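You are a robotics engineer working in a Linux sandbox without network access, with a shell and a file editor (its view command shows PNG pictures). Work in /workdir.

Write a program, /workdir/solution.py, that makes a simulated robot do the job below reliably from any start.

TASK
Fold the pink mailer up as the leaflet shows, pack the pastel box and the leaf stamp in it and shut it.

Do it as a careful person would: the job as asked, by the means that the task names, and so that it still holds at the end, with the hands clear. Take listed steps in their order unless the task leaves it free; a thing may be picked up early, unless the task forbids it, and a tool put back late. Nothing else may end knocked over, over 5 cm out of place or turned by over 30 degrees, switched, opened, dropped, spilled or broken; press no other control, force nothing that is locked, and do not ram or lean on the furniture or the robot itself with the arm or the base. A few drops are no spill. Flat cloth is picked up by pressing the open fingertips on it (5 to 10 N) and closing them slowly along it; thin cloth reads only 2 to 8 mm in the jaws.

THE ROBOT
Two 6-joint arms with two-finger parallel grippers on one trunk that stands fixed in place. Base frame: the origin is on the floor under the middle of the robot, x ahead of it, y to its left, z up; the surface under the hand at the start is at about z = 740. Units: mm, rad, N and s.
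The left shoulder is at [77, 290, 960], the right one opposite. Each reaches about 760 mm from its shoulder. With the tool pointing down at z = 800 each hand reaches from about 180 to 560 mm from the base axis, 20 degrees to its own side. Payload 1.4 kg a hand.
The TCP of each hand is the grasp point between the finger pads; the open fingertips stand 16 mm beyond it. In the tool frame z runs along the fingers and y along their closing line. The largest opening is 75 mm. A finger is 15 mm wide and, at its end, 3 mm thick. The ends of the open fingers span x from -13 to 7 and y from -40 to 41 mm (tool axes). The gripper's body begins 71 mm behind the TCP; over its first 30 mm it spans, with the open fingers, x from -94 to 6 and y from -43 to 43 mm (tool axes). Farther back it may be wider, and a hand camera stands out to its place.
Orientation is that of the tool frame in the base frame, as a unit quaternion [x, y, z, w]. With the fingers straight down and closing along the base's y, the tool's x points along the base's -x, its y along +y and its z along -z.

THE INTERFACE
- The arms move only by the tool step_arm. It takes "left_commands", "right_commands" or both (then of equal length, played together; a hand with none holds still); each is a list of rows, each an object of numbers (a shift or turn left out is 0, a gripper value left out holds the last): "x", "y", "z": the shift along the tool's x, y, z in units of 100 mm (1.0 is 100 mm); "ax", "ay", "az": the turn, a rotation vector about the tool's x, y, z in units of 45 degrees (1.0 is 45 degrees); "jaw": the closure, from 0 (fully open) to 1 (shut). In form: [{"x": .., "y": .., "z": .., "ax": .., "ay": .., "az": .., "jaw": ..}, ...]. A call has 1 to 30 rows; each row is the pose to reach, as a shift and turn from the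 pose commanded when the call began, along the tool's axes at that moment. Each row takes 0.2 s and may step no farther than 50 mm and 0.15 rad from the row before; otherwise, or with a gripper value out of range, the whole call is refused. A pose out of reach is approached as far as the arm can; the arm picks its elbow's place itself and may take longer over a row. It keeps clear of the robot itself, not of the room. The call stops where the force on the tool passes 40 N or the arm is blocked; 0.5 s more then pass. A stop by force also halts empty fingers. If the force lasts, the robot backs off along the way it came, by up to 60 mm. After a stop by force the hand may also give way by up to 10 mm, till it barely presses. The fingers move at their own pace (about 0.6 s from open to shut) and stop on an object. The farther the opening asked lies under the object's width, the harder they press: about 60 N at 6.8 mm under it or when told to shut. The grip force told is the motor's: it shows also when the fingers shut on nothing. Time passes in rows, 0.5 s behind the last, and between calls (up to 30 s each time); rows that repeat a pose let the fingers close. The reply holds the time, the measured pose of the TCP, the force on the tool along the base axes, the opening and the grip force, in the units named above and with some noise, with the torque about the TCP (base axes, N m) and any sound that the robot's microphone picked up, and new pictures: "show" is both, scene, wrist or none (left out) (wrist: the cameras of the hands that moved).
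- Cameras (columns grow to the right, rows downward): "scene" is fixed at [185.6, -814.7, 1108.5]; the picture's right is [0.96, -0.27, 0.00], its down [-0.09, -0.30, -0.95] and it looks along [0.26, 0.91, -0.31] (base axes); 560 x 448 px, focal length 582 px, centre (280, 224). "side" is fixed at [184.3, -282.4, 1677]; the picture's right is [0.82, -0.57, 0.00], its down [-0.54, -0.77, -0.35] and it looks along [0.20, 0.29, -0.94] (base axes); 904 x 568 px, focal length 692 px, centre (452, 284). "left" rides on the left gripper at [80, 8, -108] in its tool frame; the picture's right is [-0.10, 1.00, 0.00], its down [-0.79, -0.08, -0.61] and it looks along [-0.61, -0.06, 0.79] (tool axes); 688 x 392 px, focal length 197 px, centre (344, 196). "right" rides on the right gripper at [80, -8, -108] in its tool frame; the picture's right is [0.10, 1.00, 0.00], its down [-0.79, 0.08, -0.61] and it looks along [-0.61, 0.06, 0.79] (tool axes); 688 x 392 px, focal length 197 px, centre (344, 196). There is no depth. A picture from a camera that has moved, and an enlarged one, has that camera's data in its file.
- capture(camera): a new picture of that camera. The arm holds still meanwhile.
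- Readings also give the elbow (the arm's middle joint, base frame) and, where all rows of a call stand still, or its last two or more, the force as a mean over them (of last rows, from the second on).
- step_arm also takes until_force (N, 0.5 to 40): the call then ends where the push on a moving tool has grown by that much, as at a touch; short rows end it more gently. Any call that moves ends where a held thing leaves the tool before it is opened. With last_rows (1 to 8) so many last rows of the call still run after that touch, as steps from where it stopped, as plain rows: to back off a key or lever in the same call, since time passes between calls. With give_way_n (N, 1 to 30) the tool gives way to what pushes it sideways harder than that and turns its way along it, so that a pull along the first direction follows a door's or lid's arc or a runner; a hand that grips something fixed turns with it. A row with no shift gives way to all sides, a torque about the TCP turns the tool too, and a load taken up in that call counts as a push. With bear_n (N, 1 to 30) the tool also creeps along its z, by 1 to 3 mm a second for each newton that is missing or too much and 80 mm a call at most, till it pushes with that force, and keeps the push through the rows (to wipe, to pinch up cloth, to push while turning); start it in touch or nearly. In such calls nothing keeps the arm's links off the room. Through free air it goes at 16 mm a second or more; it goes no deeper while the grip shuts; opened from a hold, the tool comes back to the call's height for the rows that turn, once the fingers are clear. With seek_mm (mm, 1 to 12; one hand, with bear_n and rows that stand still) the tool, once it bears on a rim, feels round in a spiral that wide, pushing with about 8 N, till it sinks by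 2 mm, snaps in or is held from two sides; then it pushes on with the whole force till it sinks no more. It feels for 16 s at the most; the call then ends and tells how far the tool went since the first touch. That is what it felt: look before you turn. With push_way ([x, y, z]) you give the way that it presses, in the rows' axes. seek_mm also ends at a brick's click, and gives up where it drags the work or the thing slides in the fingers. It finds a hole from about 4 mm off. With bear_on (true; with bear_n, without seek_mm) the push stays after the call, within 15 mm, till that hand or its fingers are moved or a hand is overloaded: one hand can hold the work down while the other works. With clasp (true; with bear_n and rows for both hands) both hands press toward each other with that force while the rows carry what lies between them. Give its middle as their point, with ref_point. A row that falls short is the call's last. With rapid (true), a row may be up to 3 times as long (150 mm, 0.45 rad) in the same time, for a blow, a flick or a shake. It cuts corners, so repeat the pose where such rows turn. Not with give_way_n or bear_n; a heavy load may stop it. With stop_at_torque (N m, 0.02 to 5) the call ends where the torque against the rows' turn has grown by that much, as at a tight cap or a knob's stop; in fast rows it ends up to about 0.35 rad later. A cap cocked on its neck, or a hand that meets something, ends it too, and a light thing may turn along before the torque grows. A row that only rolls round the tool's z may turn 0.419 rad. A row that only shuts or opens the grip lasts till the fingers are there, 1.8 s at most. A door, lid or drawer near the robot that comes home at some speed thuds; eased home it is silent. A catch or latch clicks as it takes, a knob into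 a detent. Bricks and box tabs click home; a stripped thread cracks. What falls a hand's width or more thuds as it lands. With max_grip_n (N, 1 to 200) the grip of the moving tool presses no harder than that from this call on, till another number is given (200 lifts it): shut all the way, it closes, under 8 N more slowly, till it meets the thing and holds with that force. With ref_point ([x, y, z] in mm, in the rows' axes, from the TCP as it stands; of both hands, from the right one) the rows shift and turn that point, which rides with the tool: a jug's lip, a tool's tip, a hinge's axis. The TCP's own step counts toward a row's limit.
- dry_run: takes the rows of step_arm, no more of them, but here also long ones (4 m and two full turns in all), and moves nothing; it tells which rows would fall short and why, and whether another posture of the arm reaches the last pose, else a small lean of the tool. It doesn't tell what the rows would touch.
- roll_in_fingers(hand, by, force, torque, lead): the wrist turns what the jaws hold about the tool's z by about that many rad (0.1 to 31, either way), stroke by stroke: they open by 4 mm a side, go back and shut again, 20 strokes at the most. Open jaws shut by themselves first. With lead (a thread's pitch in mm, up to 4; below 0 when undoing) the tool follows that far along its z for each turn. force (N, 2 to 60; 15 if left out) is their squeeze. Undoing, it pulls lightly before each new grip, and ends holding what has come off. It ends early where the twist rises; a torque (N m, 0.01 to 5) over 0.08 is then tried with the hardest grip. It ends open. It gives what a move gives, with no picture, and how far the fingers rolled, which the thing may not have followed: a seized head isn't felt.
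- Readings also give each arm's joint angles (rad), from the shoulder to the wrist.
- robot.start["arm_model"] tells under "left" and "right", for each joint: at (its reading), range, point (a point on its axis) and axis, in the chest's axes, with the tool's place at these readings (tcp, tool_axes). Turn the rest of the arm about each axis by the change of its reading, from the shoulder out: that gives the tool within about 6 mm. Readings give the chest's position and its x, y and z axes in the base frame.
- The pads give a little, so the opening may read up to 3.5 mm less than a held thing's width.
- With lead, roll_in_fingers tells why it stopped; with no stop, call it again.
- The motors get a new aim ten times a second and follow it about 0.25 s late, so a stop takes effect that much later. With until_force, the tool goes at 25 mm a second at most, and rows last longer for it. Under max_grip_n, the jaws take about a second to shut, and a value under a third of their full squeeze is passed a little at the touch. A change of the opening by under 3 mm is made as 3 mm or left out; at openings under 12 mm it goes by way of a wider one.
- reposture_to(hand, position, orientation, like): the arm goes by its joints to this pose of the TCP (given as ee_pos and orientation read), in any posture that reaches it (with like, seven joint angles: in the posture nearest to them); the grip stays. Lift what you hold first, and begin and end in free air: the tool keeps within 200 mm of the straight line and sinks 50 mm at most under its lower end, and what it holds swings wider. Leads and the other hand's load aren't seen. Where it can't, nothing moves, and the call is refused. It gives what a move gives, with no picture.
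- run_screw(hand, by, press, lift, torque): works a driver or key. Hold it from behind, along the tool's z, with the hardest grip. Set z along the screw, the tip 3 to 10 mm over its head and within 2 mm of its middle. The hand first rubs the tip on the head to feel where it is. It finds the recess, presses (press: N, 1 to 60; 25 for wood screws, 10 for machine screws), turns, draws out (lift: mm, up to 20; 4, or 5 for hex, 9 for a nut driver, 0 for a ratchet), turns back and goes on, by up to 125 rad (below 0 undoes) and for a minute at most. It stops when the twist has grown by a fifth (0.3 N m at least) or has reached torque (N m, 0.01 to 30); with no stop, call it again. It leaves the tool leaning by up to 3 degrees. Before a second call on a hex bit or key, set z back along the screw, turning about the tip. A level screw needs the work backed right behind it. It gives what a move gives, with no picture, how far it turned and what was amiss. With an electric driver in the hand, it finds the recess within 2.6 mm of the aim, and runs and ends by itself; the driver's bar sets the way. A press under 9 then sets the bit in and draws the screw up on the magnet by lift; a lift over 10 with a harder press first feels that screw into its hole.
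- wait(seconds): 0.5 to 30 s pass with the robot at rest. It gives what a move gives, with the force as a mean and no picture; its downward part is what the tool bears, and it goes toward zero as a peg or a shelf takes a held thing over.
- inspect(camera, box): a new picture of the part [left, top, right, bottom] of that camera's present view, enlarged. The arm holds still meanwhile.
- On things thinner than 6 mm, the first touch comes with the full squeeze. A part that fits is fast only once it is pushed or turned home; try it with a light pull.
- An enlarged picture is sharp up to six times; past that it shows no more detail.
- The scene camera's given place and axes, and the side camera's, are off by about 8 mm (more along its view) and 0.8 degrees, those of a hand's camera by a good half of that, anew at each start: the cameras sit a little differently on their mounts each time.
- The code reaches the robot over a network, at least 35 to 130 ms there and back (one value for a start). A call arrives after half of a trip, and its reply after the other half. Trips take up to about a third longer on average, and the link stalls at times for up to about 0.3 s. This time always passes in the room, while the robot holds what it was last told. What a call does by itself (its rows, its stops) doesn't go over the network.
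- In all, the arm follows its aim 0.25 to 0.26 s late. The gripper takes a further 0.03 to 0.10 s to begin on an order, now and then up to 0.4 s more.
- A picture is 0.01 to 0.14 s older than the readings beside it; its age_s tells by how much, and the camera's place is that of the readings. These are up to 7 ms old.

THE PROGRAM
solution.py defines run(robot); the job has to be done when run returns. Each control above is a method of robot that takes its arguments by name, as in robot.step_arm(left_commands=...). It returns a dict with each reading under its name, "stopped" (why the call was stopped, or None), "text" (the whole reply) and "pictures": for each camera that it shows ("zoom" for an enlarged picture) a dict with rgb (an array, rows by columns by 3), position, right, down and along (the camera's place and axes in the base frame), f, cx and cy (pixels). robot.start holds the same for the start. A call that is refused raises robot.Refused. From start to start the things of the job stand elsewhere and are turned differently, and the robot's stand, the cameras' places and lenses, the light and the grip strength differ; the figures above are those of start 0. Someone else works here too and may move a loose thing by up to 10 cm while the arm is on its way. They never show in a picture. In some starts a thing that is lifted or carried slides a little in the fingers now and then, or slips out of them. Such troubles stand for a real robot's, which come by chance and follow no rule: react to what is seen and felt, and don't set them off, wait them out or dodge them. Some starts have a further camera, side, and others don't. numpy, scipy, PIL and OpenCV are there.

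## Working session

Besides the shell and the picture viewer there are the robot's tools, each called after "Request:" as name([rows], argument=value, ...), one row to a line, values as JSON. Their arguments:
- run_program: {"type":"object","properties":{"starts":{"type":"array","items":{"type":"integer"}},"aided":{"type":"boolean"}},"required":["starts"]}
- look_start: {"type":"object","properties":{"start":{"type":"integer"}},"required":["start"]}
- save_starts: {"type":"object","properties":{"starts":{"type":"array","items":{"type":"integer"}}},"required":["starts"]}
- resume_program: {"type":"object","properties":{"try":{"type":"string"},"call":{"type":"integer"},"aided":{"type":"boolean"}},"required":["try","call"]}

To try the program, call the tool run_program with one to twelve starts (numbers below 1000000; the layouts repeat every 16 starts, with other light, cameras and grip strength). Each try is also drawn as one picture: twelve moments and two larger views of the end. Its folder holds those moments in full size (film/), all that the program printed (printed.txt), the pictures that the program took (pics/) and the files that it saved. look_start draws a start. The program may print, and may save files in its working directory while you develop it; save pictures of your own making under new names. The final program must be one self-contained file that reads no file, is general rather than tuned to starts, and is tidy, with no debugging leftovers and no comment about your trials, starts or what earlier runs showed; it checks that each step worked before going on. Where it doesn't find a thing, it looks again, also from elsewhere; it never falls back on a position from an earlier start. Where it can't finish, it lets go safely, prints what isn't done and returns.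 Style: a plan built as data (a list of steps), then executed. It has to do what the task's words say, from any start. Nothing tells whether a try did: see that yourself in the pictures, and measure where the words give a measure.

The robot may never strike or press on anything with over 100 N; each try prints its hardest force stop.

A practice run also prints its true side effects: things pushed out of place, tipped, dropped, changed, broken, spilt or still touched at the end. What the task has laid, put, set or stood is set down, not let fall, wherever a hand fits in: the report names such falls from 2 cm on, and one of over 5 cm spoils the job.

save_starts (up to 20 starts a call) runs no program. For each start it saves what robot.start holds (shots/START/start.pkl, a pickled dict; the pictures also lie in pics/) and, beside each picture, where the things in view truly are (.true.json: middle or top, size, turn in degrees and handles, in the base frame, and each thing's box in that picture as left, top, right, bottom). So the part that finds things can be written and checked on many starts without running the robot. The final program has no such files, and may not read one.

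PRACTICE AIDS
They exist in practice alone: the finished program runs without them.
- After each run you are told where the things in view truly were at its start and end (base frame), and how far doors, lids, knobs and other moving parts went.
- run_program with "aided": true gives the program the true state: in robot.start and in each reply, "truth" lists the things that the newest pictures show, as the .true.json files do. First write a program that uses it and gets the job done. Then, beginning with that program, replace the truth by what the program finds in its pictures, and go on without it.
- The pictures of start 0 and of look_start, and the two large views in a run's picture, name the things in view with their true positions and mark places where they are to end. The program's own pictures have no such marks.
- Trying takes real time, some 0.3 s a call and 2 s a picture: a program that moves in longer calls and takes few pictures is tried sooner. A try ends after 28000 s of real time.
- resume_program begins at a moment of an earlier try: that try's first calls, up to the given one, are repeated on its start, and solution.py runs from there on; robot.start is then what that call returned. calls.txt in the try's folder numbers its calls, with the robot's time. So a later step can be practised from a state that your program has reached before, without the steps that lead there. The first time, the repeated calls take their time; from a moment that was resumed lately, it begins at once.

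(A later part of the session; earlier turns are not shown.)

View /workdir/v/a.png

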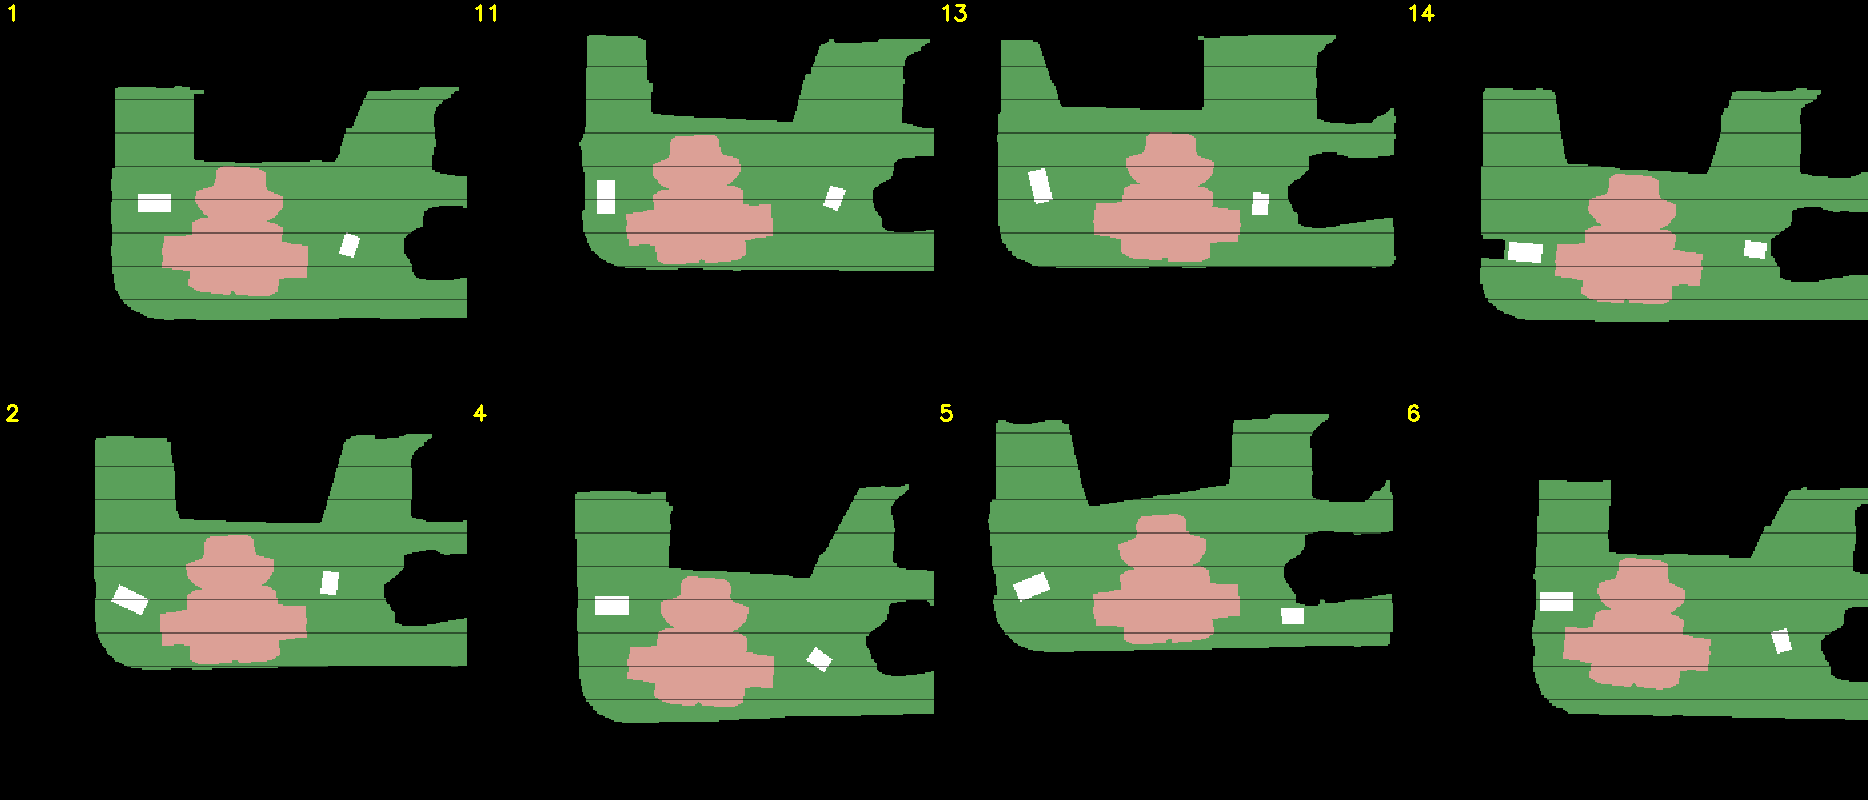

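```bash
cd /workdir; ls; wc -l dev/*.py; cat dev/a_geom.py dev/b_arm.py
```

```text
build.py
dev
ex
lg
old
pics
runs
shots
solution.py
start0
tools
v
    68 dev/a_geom.py
   311 dev/b_arm.py
   175 dev/c_pic.py
   131 dev/d_flat.py
   181 dev/e_model.py
   110 dev/f_things.py
   167 dev/h_job.py
   208 dev/i_carry.py
   394 dev/j_fold.py
   108 dev/k_plan.py
   116 dev/z_dev.py
  1969 total
import math
from contextlib import suppress
from dataclasses import astuple, dataclass, replace
from functools import partial

import cv2
import numpy as np
from scipy.optimize import least_squares
from scipy.spatial.transform import Rotation

# ----------------------------------------------------------------------------------------------
# Geometry (mm; angles in degrees unless they are joint angles)
# ----------------------------------------------------------------------------------------------
DEG = math.pi / 180
TABLE = 740.0
DOWN = np.diag([-1.0, 1.0, -1.0])
SIDE = {"left": 1, "right": -1}
OTHER = {"left": "right", "right": "left"}
UP, ZERO = np.array([0.0, 0.0, 1.0]), np.zeros(3)


def vec(*values):
    return np.array(values, float)


def unit(v):
    return v / (np.linalg.norm(v, axis=-1, keepdims=True) + 1e-12)


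def rot(v):
    """Rotation matrix of a rotation vector (rad)."""
    return cv2.Rodrigues(np.asarray(v, float))[0]


def rotvec(R):
    return Rotation.from_matrix(R).as_rotvec()


def rx(a):
    c, s = math.cos(a), math.sin(a)
    return np.array([[1, 0, 0], [0, c, -s], [0, s, c]])


def ry(a):
    c, s = math.cos(a), math.sin(a)
    return np.array([[c, 0, s], [0, 1, 0], [-s, 0, c]])


def rz(a):
    c, s = math.cos(a), math.sin(a)
    return np.array([[c, -s, 0], [s, c, 0], [0, 0, 1]])


def attitude(roll=0.0, ahead=0.0, left=0.0):
    """Tool axes: fingers down, their flared side turned `roll` to the left of straight ahead,
    then tilted so that the tips point `ahead` degrees forward and `left` degrees to the left."""
    return rot(vec(left, -ahead, 0) * DEG) @ rz(roll * DEG) @ DOWN


def table_of(keys, *columns):
    """A function that reads each column at a key, in between its rows too."""
    return lambda key: [float(np.interp(key, keys, column)) for column in columns]


class Trouble(Exception):
    """A step cannot be finished."""


# ----------------------------------------------------------------------------------------------
# Arms
# ----------------------------------------------------------------------------------------------
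WRIST_TO_TCP = vec(44, 0, 166.8)
TCP_TO_TIP = vec(-1, 0, 16)
TIP_CORNER = vec(5.2, 0, 15.7)      # the corner of the shut fingers that their camera sees
JOINT_LOW = vec(-2.58, -1.53, 0.05, -1.535, 0.04, -2.055)
JOINT_HIGH = vec(3.0, 2.05, 3.05, 1.535, 3.1, 2.055)
PLAY = vec(0.2, 0.08, 0.08, 0.05, 0.1, 0.07) * DEG
FRICTION = vec(0.3, 0.95, 0.8, 0.55, 0.55, 0.5) * DEG
STIFFNESS = vec(80, 80, 80, 11, 10, 10)     # N m per rad
DECK_FRONT, DECK_TOP = 150, 895             # the deck that the arms stand on
BULGES = np.array([(86, 0, -137, 30), (-45, 0, -183, 58), (6, 43, -95, 14), (6, -43, -95, 14)])   # from the tips; radius
LENS = {"left": (vec(79.8, 7.8, -108.3), rot([-0.49557, -0.54752, 1.6019])),
        "right": (vec(79.8, -7.8, -108.3), rot([-0.53341, -0.48375, 1.41611]))}


def forward(side, q):
    """TCP pose at the joint angles q."""
    turn, pitch = rz(-side * q[0]), ry(q[1] + q[2] + q[3])
    wrist = rx(-side * (q[4] - math.pi / 2)) @ rz(-side * q[5])
    p = (vec(20, 0, 0) + ry(q[1]) @ vec(0, 0, 264) + ry(q[1] + q[2]) @ vec(-60, 0, 245)
         + pitch @ (vec(0, 0, 73.5) + wrist @ WRIST_TO_TCP))
    return vec(60, 300 * side, 960) + turn @ p, turn @ pitch @ wrist


def inverse(side, p, R):
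    """Joint angles of a TCP pose. Beyond the arm's length, the elbow comes out overstretched."""
    w = p - R @ WRIST_TO_TCP - vec(60, 300 * side, 960)
    heading = math.atan2(w[1], w[0])
    M = rz(-heading) @ R
    pitch = math.atan2(M[0, 2], M[2, 2]) % (2 * math.pi)
    r, z = math.hypot(w[0], w[1]) - 20 - 73.5 * math.sin(pitch), w[2] - 73.5 * math.cos(pitch)
    fore = math.hypot(60, 245)
    c = (r * r + z * z - 264 ** 2 - fore ** 2) / (2 * 264 * fore)
    bend = math.acos(np.clip(c, -1, 0.99)) - 7 * max(c - 0.99, 0)
    shoulder = math.atan2(r, z) - math.atan2(fore * math.sin(bend), 264 + fore * c)
    elbow = bend + math.atan2(60, 245)
    return vec(-side * heading, shoulder, elbow, pitch - shoulder - elbow,
               math.pi / 2 + side * math.asin(np.clip(M[1, 2], -1, 1)),
               -side * math.atan2(M[1, 0], M[1, 1]))


def strain(side, q, point, force):
    """How far the joints must be commanded beyond q for a point of the tool to push with `force`."""
    def place(q):
        p, R = forward(side, q)
        return p + R @ point
    if not force.any():
        return np.zeros(6)
    return np.array([(place(q + 1e-3 * e) - place(q)) @ force for e in np.eye(6)]) / STIFFNESS


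def tip_depth(R, opening=0.0):
    """How far the lowest point of the fingertips lies under their middle."""
    return 5.0 * abs(R[2, 0]) + (1.5 + opening / 2) * abs(R[2, 1]) + 1 - abs(R[2, 2])


def sag(q):
    """How much gravity loads each joint, as a share of the shoulder's full load."""
    upper, fore, hand = math.sin(q[1]), math.sin(q[1] + q[2] - 0.24), math.sin(q[1] + q[2] + q[3])
    return vec(0, 0.8 * upper + 0.45 * fore + 0.12 * hand, 0.45 * fore + 0.12 * hand, 0.24 * hand, 0, 0)


@dataclass
class Aim:
    """A waypoint of a hand. What is left out stays as it was."""
    p: np.ndarray = None        # the end of the working finger's pad
    R: np.ndarray = None
    gap: float = None           # between the pads
    push: np.ndarray = None     # N, at p
    finger: float = None        # which one works: -1 or 1 along the tool's y, 0 for their middle
    shut: bool = None           # the jaws squeeze what keeps them `gap` apart

    def after(self, last):
        aim = Aim(*(old if new is None else new for old, new in zip(astuple(last), astuple(self))))
        if self.p is None:
            aim.p = last.p + last.R[:, 1] * (aim.finger - last.finger) * last.gap / 2
        return aim

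    def middle(self):
        return self.p - self.R[:, 1] * self.finger * self.gap / 2

    def towards(self, other, t):
        """The aim a share t of the way to another one."""
        start = Aim(finger=other.finger).after(self)
        p, gap, push, finger = (a + t * (b - a) for a, b in (
            (start.p, other.p), (self.gap, other.gap), (self.push, other.push), (self.finger, other.finger)))
        R = self.R @ rot(t * rotvec(self.R.T @ other.R))
        return Aim(p + R[:, 1] * (finger - other.finger) * gap / 2, R, gap, push, finger, other.shut)


class Arm:
    """One arm. Poses are those of the middle of the fingertips, as they truly stand.

    `errors` holds what the readings leave out: joint offsets (6), the shift (3) and tilt (2) of
    the arm's foot, the shift (3) and turn (3) of the camera on its mount, and the joints' sag."""

    SPREAD = np.r_[[3.0] * 6, 8, 8, 4, 0.4, 0.4, [4.0] * 3, [0.5] * 3, 0.6]

    def __init__(self, name):
        self.name, self.side = name, SIDE[name]
        self.errors = np.zeros(18)
        self.friction = FRICTION.copy()
        self.droop = np.zeros(6)
        self.way = np.zeros(6)       # the way each joint last moved, -1 to 1
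        self.trim = np.zeros(6)      # extra joint command found by settling
        self.q = self.sent = self.aim = self.wanted = None

    def foot(self, errors):
        tilt = rot(vec(errors[9], errors[10], 0) * DEG)
        base = vec(60, 300 * self.side, 919)
        return base - tilt @ base + errors[6:9], tilt

    def tip_at(self, q, way, errors):
        p, R = forward(self.side, q + (errors[:6] + errors[17] * sag(q)) * DEG - PLAY * way)
        shift, tilt = self.foot(errors)
        return shift + tilt @ (p + R @ TCP_TO_TIP), tilt @ R

    def lens_at(self, q, way, errors):
        p, R = self.tip_at(q, way, errors)
        place, axes = LENS[self.name]
        return p + R @ (place - TCP_TO_TIP + errors[11:14]), R @ rot(errors[14:17] * DEG) @ axes

    def tip(self):
        return self.tip_at(self.q, self.way, self.errors)

    def joints_for(self, p, R):
        shift, tilt = self.foot(self.errors)
        q = inverse(self.side, tilt.T @ (p - R @ TCP_TO_TIP - shift), tilt.T @ R)
        q = q - self.errors[:6] * DEG
        return q - self.errors[17] * sag(q) * DEG

    def margins(self, p, R):
        """How far (rad, or mm / 200) a pose is from each joint limit and from the robot's deck."""
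        q, parts = self.joints_for(p, R), p + BULGES[:, :3] @ R.T
        outside = np.maximum(parts[:, 0] - DECK_FRONT, 0), np.maximum(parts[:, 2] - DECK_TOP, 0)
        return np.r_[q - JOINT_LOW, JOINT_HIGH - q, q[2] - 0.58, (np.hypot(*outside) - BULGES[:, 3]) / 200]

    def room(self, p, R):
        return self.margins(p, R).min()

    def eased(self, aim):
        """The aim, with the tool turned as little as it takes to leave the arm room."""
        def lack(turn):
            turned = replace(aim, R=rot(turn) @ aim.R)
            return 0.03 - self.margins(turned.middle(), turned.R)
        turn = ZERO
        for _ in range(14):
            now = lack(turn)
            if now.max() < 0.003:
                return replace(aim, R=rot(turn) @ aim.R)
            slopes = np.array([now - lack(turn + 0.01 * e) for e in np.eye(3)]).T[now > 0] / 0.01
            step = np.linalg.solve(slopes.T @ slopes + 0.02 * np.eye(3), slopes.T @ now[now > 0])
            turn = turn + step * min(1, 0.06 / (np.linalg.norm(step) + 1e-9))
        raise Trouble(f"the {self.name} hand cannot reach {np.round(aim.p)}")

    def read(self, reply):
        q = np.delete(np.array(reply[self.name + "_joint angles"], float), 2)
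        self.q, self.width = q, reply[self.name + "_gripper_width"]
        self.force = np.array(reply[self.name + "_ft_force"], float)

    def command(self, aim):
        """The row to send for an aim: it leads each joint by its friction and by the push."""
        eased = self.eased(aim)
        q = self.joints_for(eased.middle(), eased.R)
        step = (q - self.wanted) / (0.12 * DEG)
        way = np.clip(self.way + step, -1, 1)
        self.trim *= np.exp(-np.abs(step) / 30) * (np.abs(way - self.way) < 0.5)
        self.way, self.wanted, self.aim = way, q, aim
        return self.lead()

    def lead(self):
        aim = self.aim
        q = (self.wanted + self.way * (self.friction + PLAY) + self.droop + self.trim
             + strain(self.side, self.wanted, TCP_TO_TIP + vec(0, aim.finger * aim.gap / 2, 0), aim.push))
        return *forward(self.side, np.clip(q, JOINT_LOW, JOINT_HIGH)), 0.0 if aim.shut else aim.gap

    def lag(self):
        return self.wanted + self.way * PLAY - self.q

    def felt(self):
        """The force that the working finger exerts, from how far the joints are held back."""
        point = TCP_TO_TIP + vec(0, self.aim.finger * self.aim.gap / 2, 0)
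        give = np.array([strain(self.side, self.q, point, e) for e in np.eye(3)]).T
        return self.aim.push + np.linalg.lstsq(give / FRICTION[:, None],
                                               (self.lag() + self.trim) / FRICTION, rcond=None)[0]

    def learn_friction(self, ways, lags):
        """Correct the lead from how far the joints lagged after moves in free air."""
        for j in range(6):
            A = np.c_[ways[:, j], np.ones(len(ways))]
            more, bias = np.linalg.solve(A.T @ A + np.eye(2), A.T @ lags[:, j])
            self.friction[j] += more
            self.droop[j] += bias

    def correct(self, errors):
        """Take on new errors: the same joint angles now mean another pose."""
        self.errors = errors
        self.aim = Aim(*self.tip_at(self.wanted, np.zeros(6), self.errors), finger=0).after(self.aim)


class Rig:
    """Both arms and the cameras."""

    def __init__(self, robot):
        self.robot = robot
        self.arms = {name: Arm(name) for name in SIDE}
        self.clicks = 0
        self.take(robot.start)
        for arm in self.arms.values():
            arm.aim, arm.sent = Aim(*arm.tip(), arm.width, ZERO, 0, False), forward(arm.side, arm.q)

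    def call(self, control, **arguments):
        try:
            reply = getattr(self.robot, control)(**arguments)
        except self.robot.Refused as refusal:
            raise Trouble(f"{control} was refused: {refusal}")
        self.clicks += sum("click" in line for line in reply.get("text", "").splitlines() if "heard" in line)
        return reply

    def take(self, reply):
        self.reply = reply
        for arm in self.arms.values():
            arm.read(reply)
        return reply

    def anchor(self, name):
        """Aim at where the hand stands, and tell the arm so: this makes the commanded pose known."""
        arm = self.arms[name]
        arm.aim = Aim(*arm.tip(), push=ZERO, finger=0).after(arm.aim)
        arm.wanted = arm.joints_for(arm.aim.middle(), arm.aim.R)
        arm.way, arm.trim = np.zeros(6), np.zeros(6)
        p, R = arm.lead()[:2]
        with suppress(Trouble):
            self.take(self.call("reposture_to", hand=name, position=p.tolist(),
                                orientation=Rotation.from_matrix(R).as_quat().tolist(),
                                like=np.insert(arm.wanted, 2, 0.0).tolist()))
            arm.sent = p, R

    def move(self, paths, speed=30.0, hold=0, **options):
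        """Run each hand through its aims, at `speed` mm a row. Two hands pass theirs together."""
        paths = {n: p if isinstance(p, list) else [p] for n, p in paths.items()}
        rows = {n: [] for n in paths}
        legs = max(len(p) for p in paths.values())
        for leg in range(legs):
            ends = {n: (self.arms[n].aim, (p[leg] if leg < len(p) else Aim()).after(self.arms[n].aim))
                    for n, p in paths.items()}
            count = math.ceil(max(max(np.linalg.norm(b.middle() - a.middle()) / speed,
                                      np.linalg.norm(rotvec(a.R.T @ b.R)) / min(0.1, speed * 0.012),
                                      np.linalg.norm(b.push - a.push) / 4, 1) for a, b in ends.values()))
            shares = list(np.arange(1, count + 1) / count)
            if leg == legs - 1 and speed > 12:
                shares[-1:] = [1 - 0.45 / count, 1 - 0.15 / count, 1.0]
            for n, (a, b) in ends.items():
                rows[n] += [self.arms[n].command(a.towards(b, t)) for t in shares]
        return self.play({n: r + r[-1:] * hold for n, r in rows.items()}, **options)

    def play(self, rows, **options):
        """Send commanded TCP poses, halving steps that are too long for one row."""
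        k, last = 0, {n: self.arms[n].sent for n in rows}
        while k < len(next(iter(rows.values()))):
            turns = {n: rotvec(last[n][1].T @ rows[n][k][1]) for n in rows}
            if any(np.linalg.norm(rows[n][k][0] - last[n][0]) > 48
                   or np.linalg.norm(turns[n]) > 0.145 for n in rows):
                for n in rows:
                    rows[n].insert(k, ((last[n][0] + rows[n][k][0]) / 2,
                                       last[n][1] @ rot(turns[n] / 2), rows[n][k][2]))
            else:
                last, k = {n: rows[n][k] for n in rows}, k + 1
        size = math.ceil(k / math.ceil(k / 30))
        for first in range(0, k, size):
            commands = {}
            for n in rows:
                (p0, R0), part = self.arms[n].sent, rows[n][first:first + size]
                commands[n + "_commands"] = [
                    dict(zip(("x", "y", "z", "ax", "ay", "az", "jaw"),
                             map(float, (*(R0.T @ (p - p0) / 100), *(rotvec(R0.T @ R) / (45 * DEG)),
                                         np.clip(1 - opening / 75, 0, 1)))))
                    for p, R, opening in part]
                self.arms[n].sent = part[-1][:2]
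            reply = self.take(self.call("step_arm", **commands, **options))
            if reply["stopped"] or "out of reach" in reply["text"]:
                for n in rows:
                    self.arms[n].sent = forward(SIDE[n], self.arms[n].q)
                raise Trouble(reply["stopped"] or "a pose is out of reach")
        return self.reply

    def wait(self, seconds):
        self.take(self.call("wait", seconds=seconds))

    def miss(self, name):
        arm = self.arms[name]
        return arm.tip()[0] - arm.aim.middle()

    def settle(self, *names, within=0.8):
        """In free air, take out what is left between the wanted and the measured joint angles."""
        for _ in range(4):
            late = [self.arms[n] for n in names if np.linalg.norm(self.miss(n)) > within]
            if not late:
                return
            for arm in late:
                lag = arm.lag()
                off = np.abs(lag) > 0.07 * DEG
                back = off & (lag * arm.way < 0)
                arm.trim = np.where(back, -np.sign(lag) * 0.15 * arm.friction,
                                    arm.trim + off * np.clip(lag, -DEG, DEG))
                arm.way = np.where(back, np.sign(lag), arm.way)
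            self.play({arm.name: [arm.lead()] for arm in late})
```

```bash
cd /workdir; cat dev/h_job.py dev/i_carry.py
```

```text
# ----------------------------------------------------------------------------------------------
# The job's state, and looking
# ----------------------------------------------------------------------------------------------
class Job:
    """The robot, and what it has seen and heard of its work so far."""

    def __init__(self, robot):
        self.rig = Rig(robot)
        self.arms = self.rig.arms
        self.casts = {name: colour_cast(data["rgb"]) for name, data in robot.start["pictures"].items()}
        self.scene = None       # the scene camera's true place and axes
        self.box = None
        self.table = None       # map of the free table top
        self.things = {}
        self.faces = {}         # by thing: the print on its top
        self.latched = set()    # the side walls whose tabs have clicked
        self.way_back = {}      # by hand: how to put down what it carries

    def go(self, name, *aims, **options):
        return self.rig.move({name: list(aims)}, **options)

    def picture(self, camera):
        """A new picture, with the camera's calibrated pose."""
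        picture = Picture(self.rig.call("capture", camera=camera)["pictures"][camera], self.casts[camera], camera)
        if camera in self.arms:
            arm, (place, axes) = self.arms[camera], LENS[camera]
            arm.q = inverse(arm.side, picture.p - picture.R @ axes.T @ place, picture.R @ axes.T)
            picture.joints = arm.q, arm.way.copy()
            picture.p, picture.R = arm.lens_at(*picture.joints, arm.errors)
        elif self.scene:
            picture.p, picture.R = self.scene
        return picture

    def let_go(self, name):
        """End a hand's push and its squeeze."""
        arm = self.arms[name]
        if arm.aim.shut:
            self.go(name, Aim(push=ZERO, finger=0), Aim(gap=min(arm.width + 22, 75), shut=False),
                    hold=2, speed=10, max_grip_n=200)
        elif arm.aim.push.any():
            self.go(name, Aim(push=ZERO, finger=0), speed=10)

    def park(self, *names, shift=ZERO):
        """Draw the hands out along their fingers and bring them to where they see the mailer.
        One that holds it down goes last."""
        x, y = np.clip(self.box.pose[:2], (340, -60), (460, 60)) if self.box else (380, 0)
        for name in sorted(names or SIDE, key=lambda n: np.linalg.norm(self.arms[n].aim.push)):
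            s, arm = SIDE[name], self.arms[name]
            place, R = vec(x - 25, y + s * 200, TABLE + 130) + shift * (1, s, 1), attitude(0, 8, -s * 25)
            if np.linalg.norm(arm.aim.p - place) < 20 and np.allclose(arm.aim.R, R, atol=0.05):
                continue
            self.let_go(name)
            p, back = arm.aim.middle(), -arm.aim.R[:, 2]
            clear = p + back * np.clip((TABLE + 100 - p[2]) / max(back[2], 0.3), 0, 140)
            self.go(name, Aim(clear, finger=0), Aim(place + (clear - place) * (0, 0, 0.5)), Aim(place, R, 0.0))

    def recover(self):
        """After a step was cut short: put down what the hands carry, and draw them clear."""
        pushes = {name: np.linalg.norm(arm.aim.push) for name, arm in self.arms.items()}
        for name in sorted(SIDE, key=pushes.get):
            self.rig.anchor(name)
            path = self.way_back.pop(name, None)
            if path and self.arms[name].width > 30:
                self.go(name, *path, speed=15)
            self.park(name)
            self.rig.anchor(name)

    def look(self, expected=None, choices=()):
        """Find how the mailer stands and is folded now, if need be from other places."""
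        for reach, shift in ((25, ZERO), (120, ZERO), (120, vec(-30, 40, 70)), (160, vec(20, -30, 130))):
            self.park(shift=shift)
            pictures = [self.picture(camera) for camera in (*SIDE, *["scene"] * bool(self.scene))]
            box = fit_mailer(pictures, self.box.folded(expected or {}), choices, reach)
            if box:
                self.box = box
                return
        raise Trouble("the mailer is not to be made out")


# ----------------------------------------------------------------------------------------------
# Calibration
# ----------------------------------------------------------------------------------------------
# Looks at the flat blank for the left hand (mirrored for the right one):
# fingertips ahead of, beside and above the blank's middle; roll, tilt ahead, tilt inwards.
SURVEY = [(60, 90, 150, 0, 0, 0), (20, 30, 110, -45, 20, 10), (-10, -10, 130, -90, 5, 25),
          (-20, 60, 70, -100, -10, 5), (30, 20, 120, -125, 15, 10), (90, 30, 80, -20, 25, 30),
          (100, 90, 140, 35, 15, 10), (60, 130, 70, 10, -10, 20), (0, 70, 190, -60, 0, 30)]


def stand_aside(job, *names):
    job.rig.move({n: Aim(vec(300, SIDE[n] * 330, 980), attitude(-SIDE[n] * 30, 15), 0.0, ZERO, 0, False)
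                  for n in names}, speed=40)


def survey(job, name, pose):
    """A hand's pictures of the blank from many sides. Learns the joints' friction on the way."""
    arm, s, pictures, lags = job.arms[name], SIDE[name], [], []
    for ahead, beside, above, roll, forth, inwards in SURVEY:
        R = attitude(s * roll, forth, -s * inwards)
        p = vec(max(pose[0] + ahead, 300), s * max(s * pose[1] + beside, -90), TABLE + above)
        while arm.room(p, R) < 0.08:
            p += 0.1 * (vec(330, s * 170, p[2]) - p)
            R = R @ rot(0.05 * rotvec(R.T @ attitude(-s * 40, 10, -s * 10)))
        job.go(name, Aim(p, R), speed=40)
        pictures.append(job.picture(name))
        lags.append((arm.way.copy(), arm.lag()))
    arm.learn_friction(*map(np.array, zip(*lags)))
    stand_aside(job, name)
    return pictures


def touch_blank(job, name, box):
    """Where the hand's camera sees its fingertips, and a picture taken as they rest on the card."""
    arm, s = job.arms[name], SIDE[name]
    R = attitude(-s * 45, 8, -s * 8)
    spot = max((box.at(u, s * v, 0) for u in (-25, 0, 25, 80) for v in (0, 40, 110)),
               key=lambda p: min(arm.room(p, R), 0.3, (p[0] - 220) / 200) - 0.001 * np.linalg.norm(p - box.origin))
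    job.go(name, Aim(spot + 90 * UP, R), Aim(spot + 25 * UP))
    data = job.rig.call("inspect", camera=name, box=[290, 150, 400, 215])["pictures"]["zoom"]
    ray = fingertip_ray(Picture(data, job.casts[name], name), name)
    job.go(name, Aim(spot - 9 * UP), speed=6)
    picture = job.picture(name)
    job.go(name, Aim(spot + 90 * UP))
    stand_aside(job, name)
    return ray, picture


def calibrate(job):
    """Learn where the hands and the cameras truly are, from the known outline of the flat blank."""
    job.scene = job.box = job.table = None
    for name in SIDE:
        job.rig.anchor(name)
    stand_aside(job, *SIDE)
    pose, share = find_blank([job.picture(camera) for camera in (*SIDE, "scene")])
    if share < 0.2:
        raise Trouble("no flat mailer is in sight")

    def views_of(pictures):
        seen = [(p, camera_on_blank(p, pose)) for p in pictures]
        return [(p.camera, *p.joints, *view) for p, view in seen if view]

    pictures = [p for name in SIDE for p in survey(job, name, pose)]
    views = views_of(pictures)
    if min(sum(view[0] == name for view in views) for name in SIDE) < 5:
        raise Trouble("too few clear views of the flat mailer")
    pose = fit_arms(job.arms, pose, views, {}, [])[0]
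    touched = {name: touch_blank(job, name, Mailer(pose)) for name in SIDE}
    pose, misfit = fit_arms(job.arms, pose, views + views_of([p for _, p in touched.values()]),
                            {name: ray for name, (ray, _) in touched.items() if ray is not None},
                            [(name, *p.joints) for name, (_, p) in touched.items()])
    scene = camera_on_blank(job.picture("scene"), pose)
    job.box = Mailer(pose)
    job.look()
    if np.percentile(misfit, 85) > 2.5 or np.abs(job.box.pose - pose).max() > 4:
        raise Trouble("the views of the flat mailer disagree")
    origin, axes = placed(pose)
    job.scene = scene and (origin + axes @ scene[0], axes @ scene[1])
    for p in pictures:
        p.p, p.R = job.arms[p.camera].lens_at(*p.joints, job.arms[p.camera].errors)
    job.things = {name: find_thing(name, pictures[::2]) for name in SIZES}
    job.table = free_table(pictures, [(OUTLINE, pose)] + [(t.outline, t.pose) for t in job.things.values() if t])


def calibrated(job):
    return job.table is not None


# ----------------------------------------------------------------------------------------------
# Making room, and packing
# ----------------------------------------------------------------------------------------------
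STRIPS_ROOM = rectangle(110, 610)       # the hands come down to the table here to lift the side strips
PACKING_TILTS = (15, 22)                # so tilted, the hand fits in between the mailer's wings


def workplaces(job):
    """Where the mailer should stand now and later: square before the robot, on the table, and clear
    of what stands behind it. The less of it lies flat, the less room it needs."""
    x, y = (MAP_CORNER[k] + MAP_STEP * np.arange(MAP_SIZE[k]) for k in (0, 1))
    free = x[job.table[:, np.abs(y) < 90].mean(1) > 0.9]
    near, far = free.min(), free[np.argmax(np.r_[np.diff(free) > 3 * MAP_STEP, True])]
    stages = [(365, 126, 282), (343, 56, 282), (378, 60, 215), (358, 60, 215)]
    folds = job.box.folds
    stage = 3 if len(job.latched) == 2 else 2 if folds["back"] > 70 else 1 if folds["front"] > 45 else 0
    return [vec(max(min(best, far - behind), near + before), 0, 0) for best, before, behind in stages[stage:]]


def room_needed(job, spare=0):
    """The cells that the mailer and the hands that fold it will pass over."""
    if job.box.folds["back"] > 70:
        return footprint([(STRIPS_ROOM, job.box.pose), (rectangle(230, 270), job.box.pose)], spare)
    stops = [job.box.pose] + workplaces(job)[:-1]
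    poses = [a + t * (b - a) for a, b in zip(stops, stops[1:]) for t in np.linspace(0, 1, 8)]
    return footprint([(OUTLINE, pose) for pose in poses] + [(STRIPS_ROOM, stops[-1])], 10 + spare)


def grip_axes(turn, tilt):
    """Tool axes that close across a thing's width, with the flared side tilted up."""
    return attitude(turn) @ ry(-tilt * DEG)


def grip_point(thing):
    return thing.foot + (thing.height - 8) * UP


def hand_gap(points, p, R):
    """About how far the open hand stays from the nearest of some points."""
    local = (points - p) @ R
    x, y, z = local.T
    flare, half = (np.interp(-z, (0, 30, 48, 62, 125), column) for column in ((5, 32, 54, 94, 94), (40, 47, 54, 59, 45)))
    return min(np.max([-flare - x, x - 6, np.abs(y) - half, z], 0).min(),
               (np.linalg.norm(local[:, None] - BULGES[:, :3], axis=-1) - BULGES[:, 3]).min())


def best_grip(job, thing, goal, tilts):
    """The hand, and its axes at the thing and at its goal, that leave the joints the most room
    and stay clear of the mailer."""
    card = job.box.lay(PANEL_EDGES, CARD / 2)[0]

    def ease(name, a, b, tilt):
        poses = [(grip_point(thing) + t * (goal.foot - thing.foot), grip_axes(a + t * (b - a), tilt)) for t in (0, 0.5, 1)]
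        room = min(job.arms[name].room(p + rise * UP, R) for p, R in poses[::2] for rise in (0, 80))
        gap = min(hand_gap(card, p + rise * UP, R) for p, R in poses for rise in (8, 50))
        return (min(room, 0.3) + 0.02 * min(gap, 12) - 0.003 * abs(tilt - 10) - 0.0003 * abs(a - b)
                + 0.0005 * SIDE[name] * thing.pose[1])

    def turns(name, t):
        return [a for a in (t.pose[2] % 180 + k * 180 for k in (-1, 0)) if -150 < a * SIDE[name] < 65]
    name, a, b, tilt = max(((name, a, b, tilt) for name in SIDE for a in turns(name, thing)
                            for b in turns(name, goal) for tilt in tilts), key=lambda grip: ease(*grip))
    return name, grip_axes(a, tilt), grip_axes(b, tilt)


def search_for(job, what):
    """Look for a thing all over the table."""
    for shift in (vec(-10, 90, 110), vec(-10, -60, 130), vec(60, 170, 70)):
        job.park(shift=shift)
        thing = find_thing(what, [job.picture(camera) for camera in (*SIDE, *["scene"] * bool(job.scene))])
        if thing:
            job.park()
            return thing
    raise Trouble(f"the {what} is not in sight")


def hover_over(job, what, goal_for, tilts):
    """Bring a hand over a thing and see just where it lies. Gives the thing, its goal and the grip."""
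    for _ in range(4):
        last = job.things[what] or search_for(job, what)
        name, R, _ = best_grip(job, last, goal_for(last), tilts)
        job.go(name, Aim(job.arms[name].aim.p + 15 * UP, R, 75), Aim(grip_point(last) + 125 * UP),
               Aim(grip_point(last) + 60 * UP))
        picture = job.picture(name)
        thing = job.things[what] = find_thing(what, [picture], last.foot, 110)
        if thing and np.linalg.norm(thing.foot - last.foot) < 20:
            job.faces[what], goal = top_view(picture, thing), goal_for(thing)
            grip = best_grip(job, thing, goal, tilts)
            if grip[0] == name and np.linalg.norm(rotvec(R.T @ grip[1])) < 0.6:
                return thing, goal, grip
        job.park(name)
    raise Trouble(f"the {what} is not to be made out")


def carry(job, thing, goal, grip, via):
    """Take a thing up, carry its foot through the given points, and set it down at its goal."""
    name, R_from, R_to = grip
    arm, start, end = job.arms[name], grip_point(thing), grip_point(goal)
    job.go(name, Aim(start + 25 * UP, R_from))
    job.rig.settle(name)
    job.go(name, Aim(start, gap=thing.width + 13), speed=8)
    if job.rig.miss(name)[2] > 5:
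        raise Trouble(f"a finger came down on the {thing.name}")
    job.go(name, Aim(gap=thing.width, shut=True), hold=6, max_grip_n=25)
    path = [Aim(start + 10 * UP, R_from)] + [Aim(p + start - thing.foot, R_to) for p in via]
    for k, aim in enumerate(path + [Aim(end + 4 * UP)]):
        if k == len(path):
            job.rig.settle(name)
        job.way_back[name] = path[:k][::-1] + [Aim(start, R_from)]
        job.go(name, aim, speed=22 if 0 < k < len(path) else 10)
        if abs(arm.width - thing.width) > 6:
            raise Trouble(f"the {thing.name} is not in the fingers")
    if job.rig.miss(name)[2] > 12:
        raise Trouble(f"something is in the way of the {thing.name}")
    job.go(name, Aim(end, push=-2 * UP), speed=4, hold=1)
    job.way_back.clear()
    job.go(name, Aim(gap=thing.width + 5, shut=False), Aim(), Aim(push=ZERO), Aim(end + 20 * UP),
           speed=8, max_grip_n=200)
    job.go(name, Aim(path[-1].p + 20 * UP, gap=20), speed=15)
    job.things[thing.name] = goal


def parking_place(job, thing):
    """The nearest free and handy place outside the room that the folding needs."""
    others = [(t.outline, t.pose) for t in job.things.values() if t and t.name != thing.name]
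    taken = room_needed(job, 8) | footprint(others, 20) | ~job.table
    places = []
    for turn, size in ((0, (thing.length + 24, 95)), (90, (95, thing.length + 24))):
        blocked = cv2.dilate(np.uint8(taken), np.ones(np.int32(np.divide(size, MAP_STEP)) // 2 * 2 + 1))
        for p in (MAP_CORNER + MAP_STEP * np.argwhere(blocked == 0)):
            stretch = np.linalg.norm(np.abs(p) - (60, 300))
            if p[0] > 270 and p[1] * thing.pose[1] > 0 and stretch < 520:
                places.append((np.linalg.norm(p - thing.pose[:2]) + 4 * max(stretch - 440, 0) + 0.2 * turn, *p, turn))
    arm = job.arms["left" if thing.pose[1] > 0 else "right"]
    for _, *pose in sorted(places):
        goal = Thing(thing.name, pose)
        if arm.room(grip_point(goal), grip_axes(-arm.side * pose[2], PACKING_TILTS[-1])) > 0.08:
            return goal
    raise Trouble(f"there is no place for the {thing.name} to wait")


def in_the_way(job, thing):
    return (room_needed(job) & footprint([(thing.outline, thing.pose)])).any()


def make_room(job):
    """See where the things to be packed lie, and move those that are in the way of the folding."""
    def goal_for(thing):
        return parking_place(job, thing) if in_the_way(job, thing) else thing
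    for what in SIZES:
        if not job.things[what] or in_the_way(job, job.things[what]):
            for _ in range(3):
                thing, goal, grip = hover_over(job, what, goal_for, (2, 10, 18, 26))
                if goal is thing:
                    break
                carry(job, thing, goal, grip, [goal.foot + 10 * UP])
            job.park()


def has_room(job):
    return all(thing and not in_the_way(job, thing) for thing in job.things.values())


def packing_place(box, what, beside=0):
    """The things are stacked in the middle of the mailer, the larger one first."""
    under = sum(size[2] for size in list(SIZES.values())[:list(SIZES).index(what)])
    return Thing(what, (*box.at(0, beside, 0)[:2], box.pose[2] + 90), TABLE + CARD + under)


def pack(job, what):
    """While one hand holds the mailer, the other brings a thing over its front corner, in between
    the wings, and sets it down. One that lies badly in there is only set right."""
    b, thing, goal = job.box, job.things[what], packing_place(job.box, what)

    def beside(thing):
        return Thing(what, (*b.at(-45, math.copysign(200, b.local(thing.foot)[1]), 0)[:2], goal.pose[2]))
    inside = thing and thing.z > TABLE
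    if inside:
        grip = best_grip(job, thing, goal, PACKING_TILTS)
    else:
        thing, stop, grip = hover_over(job, what, beside, PACKING_TILTS)
    name, s = grip[0], SIDE[grip[0]]
    doorway = [Aim(b.at(-45, s * 150, 125)), Aim(b.at(-45, 0, 115))]
    hold_rim(job, OTHER[name])
    if inside:
        job.go(name, Aim(R=grip[2], gap=thing.width + 13), *doorway, Aim(grip_point(thing) + 80 * UP))
        via = [goal.foot + 8 * UP]
    else:
        rise = stop if abs(b.local(thing.foot)[1]) > 130 else thing
        via = [rise.foot + 12 * UP, rise.foot + 80 * UP, b.at(-40, s * 15, 80), b.at(0, s * 8, 78)]
    carry(job, thing, packing_place(b, what, s * 8), grip, via)
    job.go(name, *doorway[::-1])


def packed(job, what):
    """Look into the mailer: does the thing lie there, clear of where the wings and the tuck go?"""
    b, last = job.box, job.things[what]
    if what not in job.faces:
        return False
    job.go("left", Aim(b.at(-40, 190, 140), b.turned(-90, 0, -15), 20), Aim(b.at(-30, 0, 115)))
    thing = find_by_print(job.picture("left"), packing_place(b, what), job.faces[what])
    job.go("left", Aim(b.at(-40, 170, 135)))
    job.park()
    job.things[what] = thing or (last if last and last.z == TABLE else None)
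    if not thing:
        return False
    u, v, _ = b.local(thing.edges()[0]).T
    return u.min() > -44 and u.max() < 54 and np.abs(v).max() < 71
```

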